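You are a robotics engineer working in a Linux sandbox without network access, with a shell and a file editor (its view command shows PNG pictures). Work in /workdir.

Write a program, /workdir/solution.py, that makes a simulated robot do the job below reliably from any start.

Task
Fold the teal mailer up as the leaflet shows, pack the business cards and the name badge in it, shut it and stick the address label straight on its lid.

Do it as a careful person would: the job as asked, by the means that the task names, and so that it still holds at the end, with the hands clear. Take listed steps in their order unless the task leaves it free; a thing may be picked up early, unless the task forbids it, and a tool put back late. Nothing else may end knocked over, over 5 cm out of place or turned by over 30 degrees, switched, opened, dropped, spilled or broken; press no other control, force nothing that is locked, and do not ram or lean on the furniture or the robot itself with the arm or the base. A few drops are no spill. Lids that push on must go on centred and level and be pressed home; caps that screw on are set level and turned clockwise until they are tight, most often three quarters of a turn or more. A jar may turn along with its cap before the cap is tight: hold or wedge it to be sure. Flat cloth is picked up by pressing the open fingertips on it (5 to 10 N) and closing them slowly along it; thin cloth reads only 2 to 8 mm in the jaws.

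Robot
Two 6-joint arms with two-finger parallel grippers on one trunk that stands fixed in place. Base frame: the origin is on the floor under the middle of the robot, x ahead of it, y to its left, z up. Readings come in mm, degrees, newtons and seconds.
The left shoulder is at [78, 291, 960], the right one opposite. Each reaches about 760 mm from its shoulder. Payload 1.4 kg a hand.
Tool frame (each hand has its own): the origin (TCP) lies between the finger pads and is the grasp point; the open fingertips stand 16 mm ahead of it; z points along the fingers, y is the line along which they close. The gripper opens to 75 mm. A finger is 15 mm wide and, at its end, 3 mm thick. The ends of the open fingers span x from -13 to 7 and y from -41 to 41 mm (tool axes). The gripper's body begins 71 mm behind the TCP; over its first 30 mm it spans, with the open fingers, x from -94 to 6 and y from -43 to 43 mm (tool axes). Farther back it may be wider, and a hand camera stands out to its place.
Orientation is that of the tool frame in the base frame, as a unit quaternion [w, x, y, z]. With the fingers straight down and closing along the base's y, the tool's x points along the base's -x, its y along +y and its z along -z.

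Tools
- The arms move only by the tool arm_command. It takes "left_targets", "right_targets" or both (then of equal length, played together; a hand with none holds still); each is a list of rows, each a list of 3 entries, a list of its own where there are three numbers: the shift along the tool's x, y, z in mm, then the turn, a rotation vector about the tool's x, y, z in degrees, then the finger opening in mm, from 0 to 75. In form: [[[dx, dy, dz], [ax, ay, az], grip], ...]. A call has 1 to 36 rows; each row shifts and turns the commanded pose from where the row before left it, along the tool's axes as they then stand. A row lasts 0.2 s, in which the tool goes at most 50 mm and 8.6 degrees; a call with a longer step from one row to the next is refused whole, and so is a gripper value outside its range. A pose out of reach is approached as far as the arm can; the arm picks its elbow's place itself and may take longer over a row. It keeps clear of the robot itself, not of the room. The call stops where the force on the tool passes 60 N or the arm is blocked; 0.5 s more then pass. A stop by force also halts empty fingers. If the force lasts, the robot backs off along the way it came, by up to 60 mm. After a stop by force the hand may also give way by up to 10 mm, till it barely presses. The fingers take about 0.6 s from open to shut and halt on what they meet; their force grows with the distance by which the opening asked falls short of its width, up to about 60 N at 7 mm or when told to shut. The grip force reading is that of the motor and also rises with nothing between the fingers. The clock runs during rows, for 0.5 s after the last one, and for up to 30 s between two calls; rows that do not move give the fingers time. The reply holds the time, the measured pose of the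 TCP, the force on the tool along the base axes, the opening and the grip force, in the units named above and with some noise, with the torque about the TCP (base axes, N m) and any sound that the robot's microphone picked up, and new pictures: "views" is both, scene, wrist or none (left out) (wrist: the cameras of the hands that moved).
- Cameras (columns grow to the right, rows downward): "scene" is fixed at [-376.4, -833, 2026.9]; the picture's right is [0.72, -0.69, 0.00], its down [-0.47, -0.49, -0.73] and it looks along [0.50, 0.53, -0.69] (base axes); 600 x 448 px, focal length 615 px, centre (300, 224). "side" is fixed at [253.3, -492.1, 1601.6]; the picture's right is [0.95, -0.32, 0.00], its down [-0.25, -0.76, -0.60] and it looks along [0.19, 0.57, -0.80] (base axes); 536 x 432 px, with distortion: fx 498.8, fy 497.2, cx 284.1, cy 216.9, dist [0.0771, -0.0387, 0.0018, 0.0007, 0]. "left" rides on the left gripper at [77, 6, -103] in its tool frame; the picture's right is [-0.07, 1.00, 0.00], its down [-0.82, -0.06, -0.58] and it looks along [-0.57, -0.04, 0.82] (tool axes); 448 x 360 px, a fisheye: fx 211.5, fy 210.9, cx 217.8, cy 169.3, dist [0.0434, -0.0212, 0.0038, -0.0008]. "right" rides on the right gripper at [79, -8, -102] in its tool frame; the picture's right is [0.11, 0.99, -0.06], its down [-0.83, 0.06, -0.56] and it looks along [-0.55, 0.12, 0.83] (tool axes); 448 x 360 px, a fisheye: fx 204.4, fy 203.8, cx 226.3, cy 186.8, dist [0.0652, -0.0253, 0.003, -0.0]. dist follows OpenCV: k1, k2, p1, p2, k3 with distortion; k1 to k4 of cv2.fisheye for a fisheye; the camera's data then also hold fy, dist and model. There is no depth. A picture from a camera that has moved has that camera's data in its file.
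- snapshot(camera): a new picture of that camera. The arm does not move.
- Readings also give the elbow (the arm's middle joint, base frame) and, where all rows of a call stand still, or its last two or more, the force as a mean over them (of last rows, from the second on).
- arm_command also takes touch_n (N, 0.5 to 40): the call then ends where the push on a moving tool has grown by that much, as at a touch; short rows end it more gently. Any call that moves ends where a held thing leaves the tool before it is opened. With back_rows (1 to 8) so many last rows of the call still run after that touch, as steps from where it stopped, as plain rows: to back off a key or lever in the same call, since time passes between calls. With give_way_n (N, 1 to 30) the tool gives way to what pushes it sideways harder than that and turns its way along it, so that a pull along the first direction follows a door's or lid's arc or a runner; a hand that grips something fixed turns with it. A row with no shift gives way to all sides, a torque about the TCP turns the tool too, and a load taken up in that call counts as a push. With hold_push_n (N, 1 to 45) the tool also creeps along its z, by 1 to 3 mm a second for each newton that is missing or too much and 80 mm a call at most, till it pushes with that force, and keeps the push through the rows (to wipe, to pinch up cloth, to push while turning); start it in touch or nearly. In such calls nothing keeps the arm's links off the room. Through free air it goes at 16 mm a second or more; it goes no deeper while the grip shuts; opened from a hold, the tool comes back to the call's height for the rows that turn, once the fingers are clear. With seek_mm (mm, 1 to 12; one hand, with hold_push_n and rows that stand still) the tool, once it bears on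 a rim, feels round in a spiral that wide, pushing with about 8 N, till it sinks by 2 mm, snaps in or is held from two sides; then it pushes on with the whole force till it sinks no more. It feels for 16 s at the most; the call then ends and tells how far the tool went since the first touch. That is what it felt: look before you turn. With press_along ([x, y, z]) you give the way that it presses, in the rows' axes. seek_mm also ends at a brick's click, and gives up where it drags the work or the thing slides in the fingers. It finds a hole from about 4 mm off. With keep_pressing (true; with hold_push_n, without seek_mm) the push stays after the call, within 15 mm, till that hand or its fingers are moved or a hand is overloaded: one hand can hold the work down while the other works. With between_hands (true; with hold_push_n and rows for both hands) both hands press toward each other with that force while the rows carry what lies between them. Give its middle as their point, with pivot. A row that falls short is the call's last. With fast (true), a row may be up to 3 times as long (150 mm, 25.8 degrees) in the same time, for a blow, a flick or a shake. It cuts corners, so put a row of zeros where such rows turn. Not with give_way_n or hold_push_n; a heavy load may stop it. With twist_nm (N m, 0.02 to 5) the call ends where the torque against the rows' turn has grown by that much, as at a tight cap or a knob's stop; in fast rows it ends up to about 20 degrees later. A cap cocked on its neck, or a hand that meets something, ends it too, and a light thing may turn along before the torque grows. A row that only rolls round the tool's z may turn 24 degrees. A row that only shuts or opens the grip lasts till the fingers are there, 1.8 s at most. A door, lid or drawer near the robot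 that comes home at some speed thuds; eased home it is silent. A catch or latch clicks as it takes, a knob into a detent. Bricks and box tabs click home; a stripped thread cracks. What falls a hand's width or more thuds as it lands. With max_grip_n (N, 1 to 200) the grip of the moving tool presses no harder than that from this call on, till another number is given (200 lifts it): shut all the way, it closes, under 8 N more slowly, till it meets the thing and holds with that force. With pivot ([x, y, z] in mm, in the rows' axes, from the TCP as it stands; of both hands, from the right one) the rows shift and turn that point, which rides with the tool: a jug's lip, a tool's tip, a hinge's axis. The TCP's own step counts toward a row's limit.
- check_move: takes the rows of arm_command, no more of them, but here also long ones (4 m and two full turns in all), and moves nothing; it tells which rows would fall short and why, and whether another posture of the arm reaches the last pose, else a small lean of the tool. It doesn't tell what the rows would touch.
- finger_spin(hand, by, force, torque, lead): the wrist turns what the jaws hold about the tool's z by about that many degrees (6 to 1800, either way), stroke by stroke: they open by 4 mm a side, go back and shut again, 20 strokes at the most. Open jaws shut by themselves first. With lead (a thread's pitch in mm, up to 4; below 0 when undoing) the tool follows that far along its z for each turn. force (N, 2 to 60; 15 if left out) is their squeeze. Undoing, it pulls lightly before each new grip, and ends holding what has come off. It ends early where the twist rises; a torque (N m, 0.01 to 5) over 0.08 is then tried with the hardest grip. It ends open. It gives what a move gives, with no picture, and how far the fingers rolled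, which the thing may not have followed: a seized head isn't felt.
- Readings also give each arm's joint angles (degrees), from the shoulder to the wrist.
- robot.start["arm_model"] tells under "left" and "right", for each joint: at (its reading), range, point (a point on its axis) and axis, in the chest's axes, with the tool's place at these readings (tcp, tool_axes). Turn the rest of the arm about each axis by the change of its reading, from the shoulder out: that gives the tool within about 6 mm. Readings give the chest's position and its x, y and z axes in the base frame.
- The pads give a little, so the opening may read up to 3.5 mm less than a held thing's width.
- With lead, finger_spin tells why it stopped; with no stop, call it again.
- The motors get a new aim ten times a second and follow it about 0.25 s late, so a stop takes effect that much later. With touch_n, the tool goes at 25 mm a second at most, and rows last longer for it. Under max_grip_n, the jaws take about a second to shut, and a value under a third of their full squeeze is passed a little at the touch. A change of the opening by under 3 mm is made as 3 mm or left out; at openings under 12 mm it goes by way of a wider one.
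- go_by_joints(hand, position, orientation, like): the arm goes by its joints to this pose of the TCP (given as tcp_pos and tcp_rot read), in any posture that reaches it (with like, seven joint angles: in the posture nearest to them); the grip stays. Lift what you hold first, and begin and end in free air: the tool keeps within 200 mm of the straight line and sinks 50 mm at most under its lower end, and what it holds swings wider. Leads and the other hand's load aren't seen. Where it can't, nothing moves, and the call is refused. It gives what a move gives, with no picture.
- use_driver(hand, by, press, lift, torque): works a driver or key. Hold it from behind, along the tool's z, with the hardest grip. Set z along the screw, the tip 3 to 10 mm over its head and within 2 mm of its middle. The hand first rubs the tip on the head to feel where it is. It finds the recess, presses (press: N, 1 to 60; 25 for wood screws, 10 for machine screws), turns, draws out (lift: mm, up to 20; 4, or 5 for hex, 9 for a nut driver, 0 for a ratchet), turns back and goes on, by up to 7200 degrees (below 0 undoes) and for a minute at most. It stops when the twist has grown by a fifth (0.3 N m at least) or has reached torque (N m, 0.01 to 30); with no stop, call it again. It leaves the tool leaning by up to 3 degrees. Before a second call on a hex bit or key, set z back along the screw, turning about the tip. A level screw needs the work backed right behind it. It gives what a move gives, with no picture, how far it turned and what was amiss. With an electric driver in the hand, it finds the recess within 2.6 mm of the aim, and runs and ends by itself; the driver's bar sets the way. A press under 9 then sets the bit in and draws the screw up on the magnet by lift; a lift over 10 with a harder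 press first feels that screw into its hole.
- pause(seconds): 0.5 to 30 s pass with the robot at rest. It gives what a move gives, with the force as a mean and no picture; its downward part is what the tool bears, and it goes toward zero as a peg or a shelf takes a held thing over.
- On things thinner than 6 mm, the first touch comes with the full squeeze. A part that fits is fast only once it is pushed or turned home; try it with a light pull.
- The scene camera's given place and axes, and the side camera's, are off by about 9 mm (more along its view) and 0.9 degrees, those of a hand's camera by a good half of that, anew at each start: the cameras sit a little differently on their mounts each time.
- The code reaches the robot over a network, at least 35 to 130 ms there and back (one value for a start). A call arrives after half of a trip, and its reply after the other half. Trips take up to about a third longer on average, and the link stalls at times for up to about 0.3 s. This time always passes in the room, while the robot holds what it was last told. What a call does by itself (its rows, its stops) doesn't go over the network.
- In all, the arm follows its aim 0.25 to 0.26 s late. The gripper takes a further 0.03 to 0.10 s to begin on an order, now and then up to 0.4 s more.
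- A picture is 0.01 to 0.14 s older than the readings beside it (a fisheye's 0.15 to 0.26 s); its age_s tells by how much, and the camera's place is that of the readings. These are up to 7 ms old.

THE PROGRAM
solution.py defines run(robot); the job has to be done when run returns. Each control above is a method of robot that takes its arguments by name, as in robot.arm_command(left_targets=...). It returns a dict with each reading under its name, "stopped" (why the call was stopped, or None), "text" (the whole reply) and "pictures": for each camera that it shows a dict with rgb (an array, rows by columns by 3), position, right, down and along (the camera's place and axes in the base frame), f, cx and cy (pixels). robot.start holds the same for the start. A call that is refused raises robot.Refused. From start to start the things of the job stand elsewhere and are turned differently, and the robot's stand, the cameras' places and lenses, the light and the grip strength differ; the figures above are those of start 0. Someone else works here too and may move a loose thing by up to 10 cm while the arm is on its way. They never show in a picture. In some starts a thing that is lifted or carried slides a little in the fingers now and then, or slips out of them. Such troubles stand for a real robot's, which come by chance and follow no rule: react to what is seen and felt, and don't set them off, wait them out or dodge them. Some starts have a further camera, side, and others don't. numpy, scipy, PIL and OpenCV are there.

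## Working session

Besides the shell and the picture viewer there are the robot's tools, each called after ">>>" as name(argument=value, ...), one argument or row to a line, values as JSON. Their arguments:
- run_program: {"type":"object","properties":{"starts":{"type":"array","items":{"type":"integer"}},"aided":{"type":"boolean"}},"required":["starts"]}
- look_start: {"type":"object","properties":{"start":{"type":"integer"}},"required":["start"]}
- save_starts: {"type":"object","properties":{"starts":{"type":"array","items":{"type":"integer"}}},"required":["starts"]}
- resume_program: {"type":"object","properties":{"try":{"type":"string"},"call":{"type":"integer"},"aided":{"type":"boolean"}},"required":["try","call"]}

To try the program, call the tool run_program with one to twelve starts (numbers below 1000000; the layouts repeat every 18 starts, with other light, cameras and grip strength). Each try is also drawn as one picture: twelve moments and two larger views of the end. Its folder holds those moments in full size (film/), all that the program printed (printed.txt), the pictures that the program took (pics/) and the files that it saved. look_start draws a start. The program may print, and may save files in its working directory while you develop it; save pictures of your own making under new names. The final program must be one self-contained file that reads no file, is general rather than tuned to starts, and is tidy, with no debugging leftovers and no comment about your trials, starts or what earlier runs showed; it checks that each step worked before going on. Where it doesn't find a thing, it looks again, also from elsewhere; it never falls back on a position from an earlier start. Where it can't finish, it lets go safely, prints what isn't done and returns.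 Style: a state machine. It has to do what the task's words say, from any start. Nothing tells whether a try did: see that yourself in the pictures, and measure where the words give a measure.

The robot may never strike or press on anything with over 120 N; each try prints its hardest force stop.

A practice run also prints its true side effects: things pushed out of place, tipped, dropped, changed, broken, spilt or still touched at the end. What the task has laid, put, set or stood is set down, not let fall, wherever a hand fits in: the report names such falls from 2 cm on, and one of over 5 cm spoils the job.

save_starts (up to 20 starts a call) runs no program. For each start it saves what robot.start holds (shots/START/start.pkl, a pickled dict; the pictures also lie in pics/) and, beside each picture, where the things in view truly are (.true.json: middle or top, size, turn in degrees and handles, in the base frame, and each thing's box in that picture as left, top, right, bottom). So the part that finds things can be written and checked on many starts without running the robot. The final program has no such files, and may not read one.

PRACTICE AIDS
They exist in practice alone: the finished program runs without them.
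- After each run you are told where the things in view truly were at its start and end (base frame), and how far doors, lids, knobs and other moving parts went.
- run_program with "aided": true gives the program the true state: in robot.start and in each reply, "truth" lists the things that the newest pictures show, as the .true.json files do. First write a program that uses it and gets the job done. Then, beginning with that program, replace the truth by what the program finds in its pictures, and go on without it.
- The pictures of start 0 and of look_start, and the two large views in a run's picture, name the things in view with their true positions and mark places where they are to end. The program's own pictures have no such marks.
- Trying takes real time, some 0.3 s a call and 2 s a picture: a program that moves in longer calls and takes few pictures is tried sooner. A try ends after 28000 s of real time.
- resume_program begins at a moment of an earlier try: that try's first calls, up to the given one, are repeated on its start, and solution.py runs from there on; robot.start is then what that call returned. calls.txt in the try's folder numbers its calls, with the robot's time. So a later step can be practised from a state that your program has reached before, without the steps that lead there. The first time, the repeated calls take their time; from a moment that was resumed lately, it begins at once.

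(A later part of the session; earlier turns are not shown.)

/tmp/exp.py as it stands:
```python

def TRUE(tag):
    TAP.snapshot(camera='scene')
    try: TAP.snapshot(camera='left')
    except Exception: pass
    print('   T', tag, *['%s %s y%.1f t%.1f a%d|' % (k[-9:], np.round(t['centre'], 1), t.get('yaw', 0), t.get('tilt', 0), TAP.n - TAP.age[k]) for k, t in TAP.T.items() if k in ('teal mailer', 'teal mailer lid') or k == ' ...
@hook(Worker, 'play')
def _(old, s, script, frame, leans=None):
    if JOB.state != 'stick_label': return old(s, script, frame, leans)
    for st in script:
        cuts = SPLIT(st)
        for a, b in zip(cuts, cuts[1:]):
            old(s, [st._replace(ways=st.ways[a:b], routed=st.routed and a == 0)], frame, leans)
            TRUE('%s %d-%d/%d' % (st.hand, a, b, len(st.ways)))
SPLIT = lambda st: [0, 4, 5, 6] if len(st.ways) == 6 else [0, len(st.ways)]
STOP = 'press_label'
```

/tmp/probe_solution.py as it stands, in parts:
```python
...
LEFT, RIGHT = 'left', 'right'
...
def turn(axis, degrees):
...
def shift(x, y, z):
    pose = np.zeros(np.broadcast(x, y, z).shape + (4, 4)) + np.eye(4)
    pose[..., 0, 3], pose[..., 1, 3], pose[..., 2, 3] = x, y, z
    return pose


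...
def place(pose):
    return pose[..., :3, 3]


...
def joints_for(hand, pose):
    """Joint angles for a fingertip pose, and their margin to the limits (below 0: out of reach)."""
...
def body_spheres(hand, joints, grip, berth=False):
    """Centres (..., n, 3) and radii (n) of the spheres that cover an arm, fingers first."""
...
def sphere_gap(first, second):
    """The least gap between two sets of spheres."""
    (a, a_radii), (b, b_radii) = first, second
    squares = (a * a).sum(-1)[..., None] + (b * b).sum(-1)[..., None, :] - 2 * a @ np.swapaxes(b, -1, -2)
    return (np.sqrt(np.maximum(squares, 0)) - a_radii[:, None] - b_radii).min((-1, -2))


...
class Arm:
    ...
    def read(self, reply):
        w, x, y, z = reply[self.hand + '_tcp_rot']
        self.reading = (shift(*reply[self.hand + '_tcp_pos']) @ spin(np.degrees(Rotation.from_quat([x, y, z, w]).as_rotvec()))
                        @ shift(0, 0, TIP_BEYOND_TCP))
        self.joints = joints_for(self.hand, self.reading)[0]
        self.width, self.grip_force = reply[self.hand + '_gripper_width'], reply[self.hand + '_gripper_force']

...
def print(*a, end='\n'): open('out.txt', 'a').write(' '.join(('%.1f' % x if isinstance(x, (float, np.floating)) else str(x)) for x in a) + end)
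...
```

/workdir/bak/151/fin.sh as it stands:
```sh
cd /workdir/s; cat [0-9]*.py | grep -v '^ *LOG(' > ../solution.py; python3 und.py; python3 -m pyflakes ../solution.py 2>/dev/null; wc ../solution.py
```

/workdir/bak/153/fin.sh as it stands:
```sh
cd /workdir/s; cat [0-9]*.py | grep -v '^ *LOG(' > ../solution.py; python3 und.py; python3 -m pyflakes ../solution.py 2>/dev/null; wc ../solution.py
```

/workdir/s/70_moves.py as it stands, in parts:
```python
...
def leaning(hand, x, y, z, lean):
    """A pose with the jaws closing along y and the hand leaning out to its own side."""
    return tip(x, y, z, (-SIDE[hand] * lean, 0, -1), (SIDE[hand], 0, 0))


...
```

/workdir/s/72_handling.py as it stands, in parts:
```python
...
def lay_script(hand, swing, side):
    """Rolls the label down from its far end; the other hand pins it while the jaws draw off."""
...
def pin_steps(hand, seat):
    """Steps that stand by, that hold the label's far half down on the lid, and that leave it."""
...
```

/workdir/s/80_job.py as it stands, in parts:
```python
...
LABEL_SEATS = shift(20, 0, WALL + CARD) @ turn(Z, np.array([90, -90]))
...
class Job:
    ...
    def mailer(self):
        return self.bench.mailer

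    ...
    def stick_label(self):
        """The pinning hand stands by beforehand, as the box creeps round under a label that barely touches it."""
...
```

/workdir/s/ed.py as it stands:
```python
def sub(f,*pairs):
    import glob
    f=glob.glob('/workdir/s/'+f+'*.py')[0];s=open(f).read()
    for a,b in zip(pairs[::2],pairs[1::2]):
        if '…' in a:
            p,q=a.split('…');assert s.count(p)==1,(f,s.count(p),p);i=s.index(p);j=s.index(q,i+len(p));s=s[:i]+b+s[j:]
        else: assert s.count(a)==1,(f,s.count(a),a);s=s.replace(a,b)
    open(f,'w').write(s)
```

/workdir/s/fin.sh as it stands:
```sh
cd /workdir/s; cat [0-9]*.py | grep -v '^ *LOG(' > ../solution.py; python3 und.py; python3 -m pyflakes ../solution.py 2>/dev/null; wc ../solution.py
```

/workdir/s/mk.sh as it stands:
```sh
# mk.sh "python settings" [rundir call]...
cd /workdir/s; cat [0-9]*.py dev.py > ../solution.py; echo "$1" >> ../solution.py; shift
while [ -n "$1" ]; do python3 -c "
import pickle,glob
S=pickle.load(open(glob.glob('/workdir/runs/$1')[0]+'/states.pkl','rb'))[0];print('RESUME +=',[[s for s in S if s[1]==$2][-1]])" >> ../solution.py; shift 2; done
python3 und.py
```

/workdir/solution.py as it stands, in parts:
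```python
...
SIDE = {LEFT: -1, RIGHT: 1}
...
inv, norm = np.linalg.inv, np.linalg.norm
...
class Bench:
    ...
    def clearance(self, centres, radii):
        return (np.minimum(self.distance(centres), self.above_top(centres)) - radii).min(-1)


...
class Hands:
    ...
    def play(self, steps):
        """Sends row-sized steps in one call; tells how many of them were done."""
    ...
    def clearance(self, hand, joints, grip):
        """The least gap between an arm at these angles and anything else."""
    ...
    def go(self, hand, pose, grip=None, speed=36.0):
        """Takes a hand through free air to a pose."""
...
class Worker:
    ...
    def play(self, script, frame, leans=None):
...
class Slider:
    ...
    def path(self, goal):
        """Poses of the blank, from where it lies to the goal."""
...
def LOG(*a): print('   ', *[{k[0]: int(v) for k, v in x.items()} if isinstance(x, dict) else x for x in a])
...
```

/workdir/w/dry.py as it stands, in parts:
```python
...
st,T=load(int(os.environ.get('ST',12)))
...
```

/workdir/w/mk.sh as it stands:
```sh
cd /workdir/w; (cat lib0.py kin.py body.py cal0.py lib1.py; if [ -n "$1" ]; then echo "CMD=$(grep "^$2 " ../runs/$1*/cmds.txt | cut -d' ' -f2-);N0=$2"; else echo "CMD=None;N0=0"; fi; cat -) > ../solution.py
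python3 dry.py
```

```bash
cd /workdir/s && cat > /tmp/q4.py <<'E'
exec(open('/workdir/s/off.py').read())
for cand in ((16,0,35),(16,0,65),(30,0,60),(30,-55,25),(40,-55,20),(50,-50,20),(70,0,20),(40,0,60)):
  out=[]
  for bx in ((465,-70),(480,60),(500,-200),(470,150)):
    box=shift(*bx,753)@turn(Z,-90)
    jr,mr=joints_for(RIGHT,box@leaning(RIGHT,*place(LABEL_SEATS[0]@shift(*cand)),0.9))
    gs=[]
    for side,swing in ((1,30),(1,15),(-1,-45)):
        h,l,v=lay_script(LEFT,swing,side)
        j,m=joints_for(LEFT,np.array([box@LABEL_SEATS[0]@w.pose for w in h[0].ways+l[0].ways]))
        if m.min()>0: gs.append(int(min(sphere_gap(body_spheres(LEFT,k,0,True),body_spheres(RIGHT,jr,0,True)) for k in j)))
    out.append((int(mr),gs))
  print(cand,out)
E
python3 /tmp/q4.py; cd /workdir/runs; for d in 1[3-6]*; do grep -A3 " stick_label" $d/out.txt 2>/dev/null| grep -m1 "^    M" | awk '{print $2}'; done | tr '\n' ' '
```

```text
(16, 0, 35) [(45, [0, 28]), (44, [-31, -5, 28]), (23, [28]), (9, [-46, -15, 28])]
(16, 0, 65) [(39, [15, 34]), (35, [-16, 8, 34]), (17, [34]), (1, [-34, -5, 34])]
(30, 0, 60) [(37, [13, 45]), (25, [-20, 5, 45]), (15, [45]), (-7, [-39, -9, 42])]
(30, -55, 25) [(38, [8, 72]), (45, [-18, 12, 72]), (13, [72]), (28, [-12, 16, 72])]
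(40, -55, 20) [(37, [6, 76]), (43, [-23, 8, 76]), (11, [76]), (20, [-16, 16, 76])]
(50, -50, 20) [(36, [2, 78]), (34, [-27, 5, 78]), (9, [78]), (9, [-21, 11, 78])]
(70, 0, 20) [(36, [-14, 67]), (0, [-71, -39, 67]), (9, [67]), (-31, [-49, -17, 52])]
(40, 0, 60) [(35, [10, 54]), (16, [-24, 2, 54]), (12, [54]), (-15, [-38, -7, 47])]
412,-52,752/-97 450,-18,747/-86 492,68,746/-91 476,-99,759/-97 464,-55,760/-96 453,115,743/-91 423,-47,761/-86 462,-49,757/-95 470,-59,753/-82 474,-56,748/-95 453,116,743/-91 429,-44,752/-89 479,-73,754/-94 451,102,754/-85 482,-56,755/-98 459,39,761/-86 470,116,743/-93 455,4,758/-90 444,57,757/-83 492,88,744/-89 474,-133,749/-76 466,-2,746/-88 475,-47,746/-89 479,-89,759/-94 471,43,760/-88 460,117,744/-90 387,-46,762/-98 460,-56,758/-97 463,-48,752/-92 482,-58,748/-97 413,-47,752/-97 450,12,746/-87 469,-60,746/-79 475,-97,759/-94 480,-55,759/-96 473,-55,757/-96 475,-82,753/-98 462,0,745/-90 450,-144,749/-82 477,-80,753/-97 469,-76,754/-95 463,-28,756/-74 462,-51,760/-95 459,104,744/-92 428,-40,761/-91 449,4,758/-87 442,99,757/-83 472,-51,749/-95 476,-73,754/-93 483,-86,754/-102 483,50,746/-99 420,-43,762/-88 448,-81,752/-97 475,-48,748/-94 469,-31,753/-79 471,-44,756/-89 465,-70,753/-90 470,13,744/-84 465,-70,753/-90 
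```

```bash
cd /workdir/s && cp /workdir/bak/168/72_handling.py /workdir/bak/168/80_job.py . && cat > /tmp/e.py <<'E'
import sys; sys.path.insert(0,'/workdir/s')
from ed import sub
sub('60','''    def park(self, hand):
''','''    def stand_by(self, hand, pose, grip):
        """Turns a hand as this pose is turned, and has it wait as near to it as is well clear of everything."""
        offsets = self.random.normal([20, -50 * SIDE[hand], 50], 45, (300, 3))
        poses = shift(*offsets.T) @ pose
        joints, reach = joints_for(hand, poses)
        good = (reach > 7) & (self.clearance(hand, joints, grip) > 38)
        LOG('stand by', good.sum(), good.any() and offsets[good][norm(offsets[good], axis=1).argmin()])
        if good.any():
            self.go(hand, poses[good][norm(offsets[good], axis=1).argmin()], grip)

    def park(self, hand):
''')
sub('80','''    def stick_label(self):
        if self''','''    def stick_label(self):
        """The pinning hand waits close by, so that the box has no time to creep round under the laid label."""
        if self''')
sub('80','''        hover, lay, leave = lay_script(LEFT, *self.label_grip)
        self.worker.play(hover, self.mailer.pose @ seat)
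''','''        hover, lay, leave = lay_script(LEFT, *self.label_grip)
        pin, unpin = pin_steps(RIGHT, seat)
        self.worker.play(hover, self.mailer.pose @ seat)
''')
sub('80','''        self.worker.play(hover + lay, frame)
''','''        self.hands.stand_by(RIGHT, self.mailer.pose @ pin[0].ways[0].pose, 0)
        self.worker.play(hover + lay, frame)
''')
sub('80','''        pin, unpin = pin_steps(RIGHT, seat)
        try:''','''        try:''')
E
python3 /tmp/e.py && diff -r /workdir/bak/168 . | grep -v "^Only" ; sh mk.sh "VERBOSE=0" 168_start720013 666 && cat /tmp/exp.py >> ../solution.py && cat >> ../solution.py <<'E'
SPLIT = lambda st: [0, len(st.ways)]
STOP = None
E
```

```text
diff -r /workdir/bak/168/60_motion.py ./60_motion.py
332a333,342
>     def stand_by(self, hand, pose, grip):
>         """Turns a hand as this pose is turned, and has it wait as near to it as is well clear of everything."""
>         offsets = self.random.normal([20, -50 * SIDE[hand], 50], 45, (300, 3))
>         poses = shift(*offsets.T) @ pose
>         joints, reach = joints_for(hand, poses)
>         good = (reach > 7) & (self.clearance(hand, joints, grip) > 38)
>         LOG('stand by', good.sum(), good.any() and offsets[good][norm(offsets[good], axis=1).argmin()])
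>         if good.any():
>             self.go(hand, poses[good][norm(offsets[good], axis=1).argmin()], grip)
> 
diff -r /workdir/bak/168/80_job.py ./80_job.py
500a501
>         """The pinning hand waits close by, so that the box has no time to creep round under the laid label."""
504a506
>         pin, unpin = pin_steps(RIGHT, seat)
507a510
>         self.hands.stand_by(RIGHT, self.mailer.pose @ pin[0].ways[0].pose, 0)
511d513
<         pin, unpin = pin_steps(RIGHT, seat)
```

>>> resume_program(
  try="168_start720013",
  call=666,
  aided=true,
)

```text
start 720013: the program ran to its end; ended at 1634 s after 63 calls; force stops 0; side effects: none; picture: runs/172_start720013/film.png
truly, at the start (base frame, mm): teal mailer middle [425.0, 39.0, 751.0], turned 134.0 degrees; business cards middle [621.0, -413.0, 759.0], turned 14.0 degrees; teal mailer inside top [422.0, 36.0, 752.0], turned 134.0 degrees; name badge middle [422.0, -337.0, 758.0], turned -51.0 degrees; address label middle [456.0, 261.0, 825.0], turned -99.0 degrees; teal mailer right back ear middle [281.0, 71.0, 751.0], turned to 0.0 degrees (shut 90.0, open 0.0); teal mailer right lid wing middle [224.0, 6.0, 751.0], turned to 0.0 degrees (shut 90.0, open 0.0); teal mailer right outer wall middle [335.0, 133.0, 751.0], turned to 0.0 degrees (shut 90.0, open 0.0); teal mailer right wall top middle [314.0, 156.0, 751.0], turned to 0.0 degrees (shut 90.0, open 0.0); teal mailer tuck flap middle [246.0, -131.0, 751.0], turned to -0.0 degrees (shut 90.0, open 0.0); teal mailer right inner wall middle [292.0, 178.0, 751.0], turned to 0.0 degrees (shut 90.0, open 0.0); teal mailer lid middle [304.0, -76.0, 751.0], turned to -0.0 degrees (shut 90.0, open 0.0); teal mailer left lid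 wing middle [382.0, -160.0, 751.0], turned to 0.0 degrees (shut 90.0, open 0.0); teal mailer back wall middle [364.0, -19.0, 751.0], turned to -0.0 degrees (shut 90.0, open 0.0); teal mailer right front ear middle [400.0, 185.0, 751.0], turned to -0.0 degrees (shut 90.0, open 0.0); teal mailer left back ear middle [450.0, -106.0, 751.0], turned to 0.0 degrees (shut 90.0, open 0.0)
truly, at the end (base frame, mm): address label middle [469.0, -88.0, 809.0], turned -90.0 degrees; name slat middle [386.0, -547.0, 766.0], turned -88.0 degrees; name slat middle [420.0, -529.0, 766.0], turned -88.0 degrees; label feeder middle [500.0, 254.0, 788.0], turned -98.0 degrees; name slat middle [456.0, -544.0, 766.0], turned -88.0 degrees; teal mailer right wall top middle [465.0, -167.0, 809.0], turned to 94.6 degrees (shut 90.0, open 0.0); slat holder middle [474.0, -543.0, 757.0], turned -88.0 degrees; name slat middle [491.0, -543.0, 766.0], turned -88.0 degrees; teal mailer right outer wall middle [465.0, -169.0, 780.0], turned to 89.6 degrees (shut 90.0, open 0.0); teal mailer right inner wall middle [465.0, -165.0, 780.0], turned to 85.1 degrees (shut 90.0, open 0.0); teal mailer right lid wing middle [465.0, -156.0, 786.0], turned to 102.7 degrees (shut 90.0, open 0.0); name slat middle [527.0, -541.0, 766.0], turned -88.0 degrees; name slat middle [562.0, -540.0, 766.0], turned -88.0 degrees; teal mailer front wall middle [414.0, -66.0, 780.0], turned to 89.4 degrees (shut 90.0, open 0.0); teal mailer tuck flap middle [416.0, -66.0, 779.0], turned to 88.1 degrees (shut 90.0, open 0.0); teal mailer lid middle [469.0, -68.0, 807.0], turned to 91.4 degrees (shut 90.0, open 0.0)
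truly, parts that move: teal mailer right back ear turns from 90 (shut) to 0 (open) degrees: 0 at the start, 0 to 0 on the way, 0 at the end; teal mailer right lid wing turns from 90 (shut) to 0 (open) degrees: 0 at the start, 0 to 102.7 on the way, 102.7 at the end; teal mailer right outer wall turns from 90 (shut) to 0 (open) degrees: 0 at the start, 0 to 89.6 on the way, 89.6 at the end; teal mailer right wall top turns from 90 (shut) to 0 (open) degrees: 0 at the start, 0 to 94.6 on the way, 94.6 at the end; teal mailer tuck flap turns from 90 (shut) to 0 (open) degrees: -0 at the start, -0 to 88.2 on the way, 88.1 at the end; teal mailer right inner wall turns from 90 (shut) to 0 (open) degrees: 0 at the start, 0 to 85.2 on the way, 85.1 at the end; teal mailer lid turns from 90 (shut) to 0 (open) degrees: -0 at the start, -0 to 91.4 on the way, 91.4 at the end; teal mailer left lid wing turns from 90 (shut) to 0 (open) degrees: 0 at the start, 0 to 102.8 on the way, 102.8 at the end
```

```bash
cut -c1-170 /workdir/runs/172_start720013/out.txt; sed -n 667,700p /workdir/runs/172_start720013/calls.txt | tr '\n' ';'
```

```text
#666 t1532 stick_label
   ~#667 address label [472 -89 861] -88 24
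   T left 0-1/1 ess label [472. -88. 861.] y-88.0 t24.0 a0| ailer lid [466. -72. 807.] y0.0 t0.0 a0|
    M 466,-70,753/-90 fr=90 ba=90 LID=104 fl=86 lfe=90 lbe=90 lw=100 lo=90 lt=88 li=92 rfe=90 rbe=90 rw=100 ro=90 rt=88 ri=92
    held 1 0.91 [-1.8  3.9  2.1] [ 2.7 -1.7  2.2]
    stand by 85 [21.8  3.2 63.6]
   T left 0-1/1 ess label [474. -93. 862.] y-90.0 t23.0 a0| ailer lid [466. -72. 807.] y0.0 t0.0 a0|
   T left 0-4/4 ess label [468. -91. 814.] y-90.0 t4.0 a0| ailer lid [466. -71. 807.] y0.0 t0.0 a0|
   T right 0-3/3 ess label [467. -91. 814.] y-90.0 t4.0 a0| ailer lid [466. -71. 807.] y0.0 t0.0 a0|
   T left 0-6/6 ess label [466. -91. 810.] y-90.0 t2.0 a0| ailer lid [466. -71. 807.] y0.0 t0.0 a0|
   T right 0-2/2 ess label [466. -91. 810.] y-90.0 t2.0 a0| ailer lid [467. -71. 807.] y0.0 t0.0 a0|
#696 t1572 press_label
    strain 42.9
    leans {'r': 0}
#721 t1614 inspect
    M 467,-68,753/-93 LID=94
    askew 2.9 [18.5  1.1 61. ]
#729 t1634 real 107 cpu 6 MB 176
667 1536.4 s arm_command;668 1537.2 s arm_command;669 1538.0 s arm_command;670 1538.1 s snapshot;671 1538.2 s snapshot;672 1541.7 s arm_command;673 1541.8 s snapshot;674 1545.6 s arm_command;675 1545.7 s snapshot;676 1553.7 s arm_command;677 1555.1 s arm_command;678 1556.8 s arm_command;679 1557.7 s arm_command;680 1557.8 s snapshot;681 1557.9 s snapshot;682 1561.1 s arm_command;683 1561.2 s snapshot;684 1561.3 s snapshot;685 1563.3 s arm_command;686 1564.1 s arm_command;687 1565.0 s arm_command;688 1566.6 s arm_command;689 1566.7 s snapshot;690 1566.8 s snapshot;691 1570.2 s arm_command;692 1570.4 s snapshot;693 1570.5 s snapshot;694 1572.2 s arm_command;695 1572.3 s snapshot;696 1572.4 s snapshot;697 1577.8 s arm_command;698 1581.1 s arm_command;699 1581.2 s snapshot;700 1584.6 s arm_command;
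```

```bash
cd /workdir/s && sh fin.sh && mkdir -p /workdir/bak/173 && cp [0-9]*.py /workdir/bak/173/ && cp ../solution.py /workdir/bak/173/solution_final.py && cd .. && python3 -c "import solution" && grep -n -i "LOG\b\|VERBOSE\|RESUME\|truth\|trial\|earlier\|debug\|TODO\|open(\|pickle\|layout\|start [0-9]\|\brun [0-9]" solution.py; grep -n "print(" solution.py; sed -n 1,32p solution.py; md5sum solution.py
```

```text
  2709  16758 142257 ../solution.py
403:TEAL = 0.27             # least log ratio of green and blue to red in a teal pixel
469:        return np.log(self.colour[..., 1:].min(-1) / self.red)
500:        relief = np.log(np.maximum(self.colour[..., 1:].mean(-1) - self.red, 0) + 0.04)
713:    'blue': lambda view: (np.log(view.colour[..., 2] / view.colour[..., :2].max(-1)) - 0.08) / 0.3,
714:    'orange': lambda view: (np.log(view.red / view.colour[..., 1:].max(-1)) - 0.08) / 0.3,
715:    'pale': lambda view: np.minimum((view.red - 0.3) / 0.25, 3 - np.ptp(np.log(view.colour), axis=-1) / 0.12),
953:        shade = np.where(fields[view.hand] > cv2.dilate(hidden, disc(4)), np.log(view.red), np.nan)
992:    """One arm: what it was told, what it reads, and how its readings differ from the truth."""
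1334:            print(f'the {hand} hand goes on from where it reads: {refusal}')
2227:            print(f'{self.state}: {setback}')
2240:        print('Not done:', ', '.join(STATES[STATES.index(self.state):]).replace('_', ' '))
2245:                print(f'letting go: {setback}')
2517:                print('lay_out_blank: something lies where a fingertip came down')
2701:            print('Not done: the lid has come open.')
2704:            print(f'Not done: the label sits {abs(askew):.0f} degrees askew.')
"""Folds the teal mailer, packs it, shuts it and labels it.

The job is a state machine (class Job, at the end of the file). Lengths are in mm, angles in
degrees, forces in N, and poses are 4x4 matrices. A hand's pose is that of its fingertips.
The mailer's frame lies in the middle of its floor: x to its right, y toward its lid, z up.
"""
import functools
import itertools
from collections import Counter, namedtuple

import cv2
import numpy as np
from scipy import ndimage, optimize
from scipy.sparse import csgraph, csr_matrix
from scipy.spatial.transform import Rotation

LEFT, RIGHT = 'left', 'right'
HANDS = (LEFT, RIGHT)
SIDE = {LEFT: -1, RIGHT: 1}
OTHER = {LEFT: RIGHT, RIGHT: LEFT}
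X, Y, Z = 0, 1, 2
UP = np.array([0.0, 0.0, 1.0])
inv, norm = np.linalg.inv, np.linalg.norm


class Setback(Exception):
    """A step did not go as meant; the state machine clears the hands and looks again."""


# ------------------------------------------------------------------------------------ geometry

def sin(degrees):
00ac48edcc89064c6cca5204cc1e9282  solution.py
```

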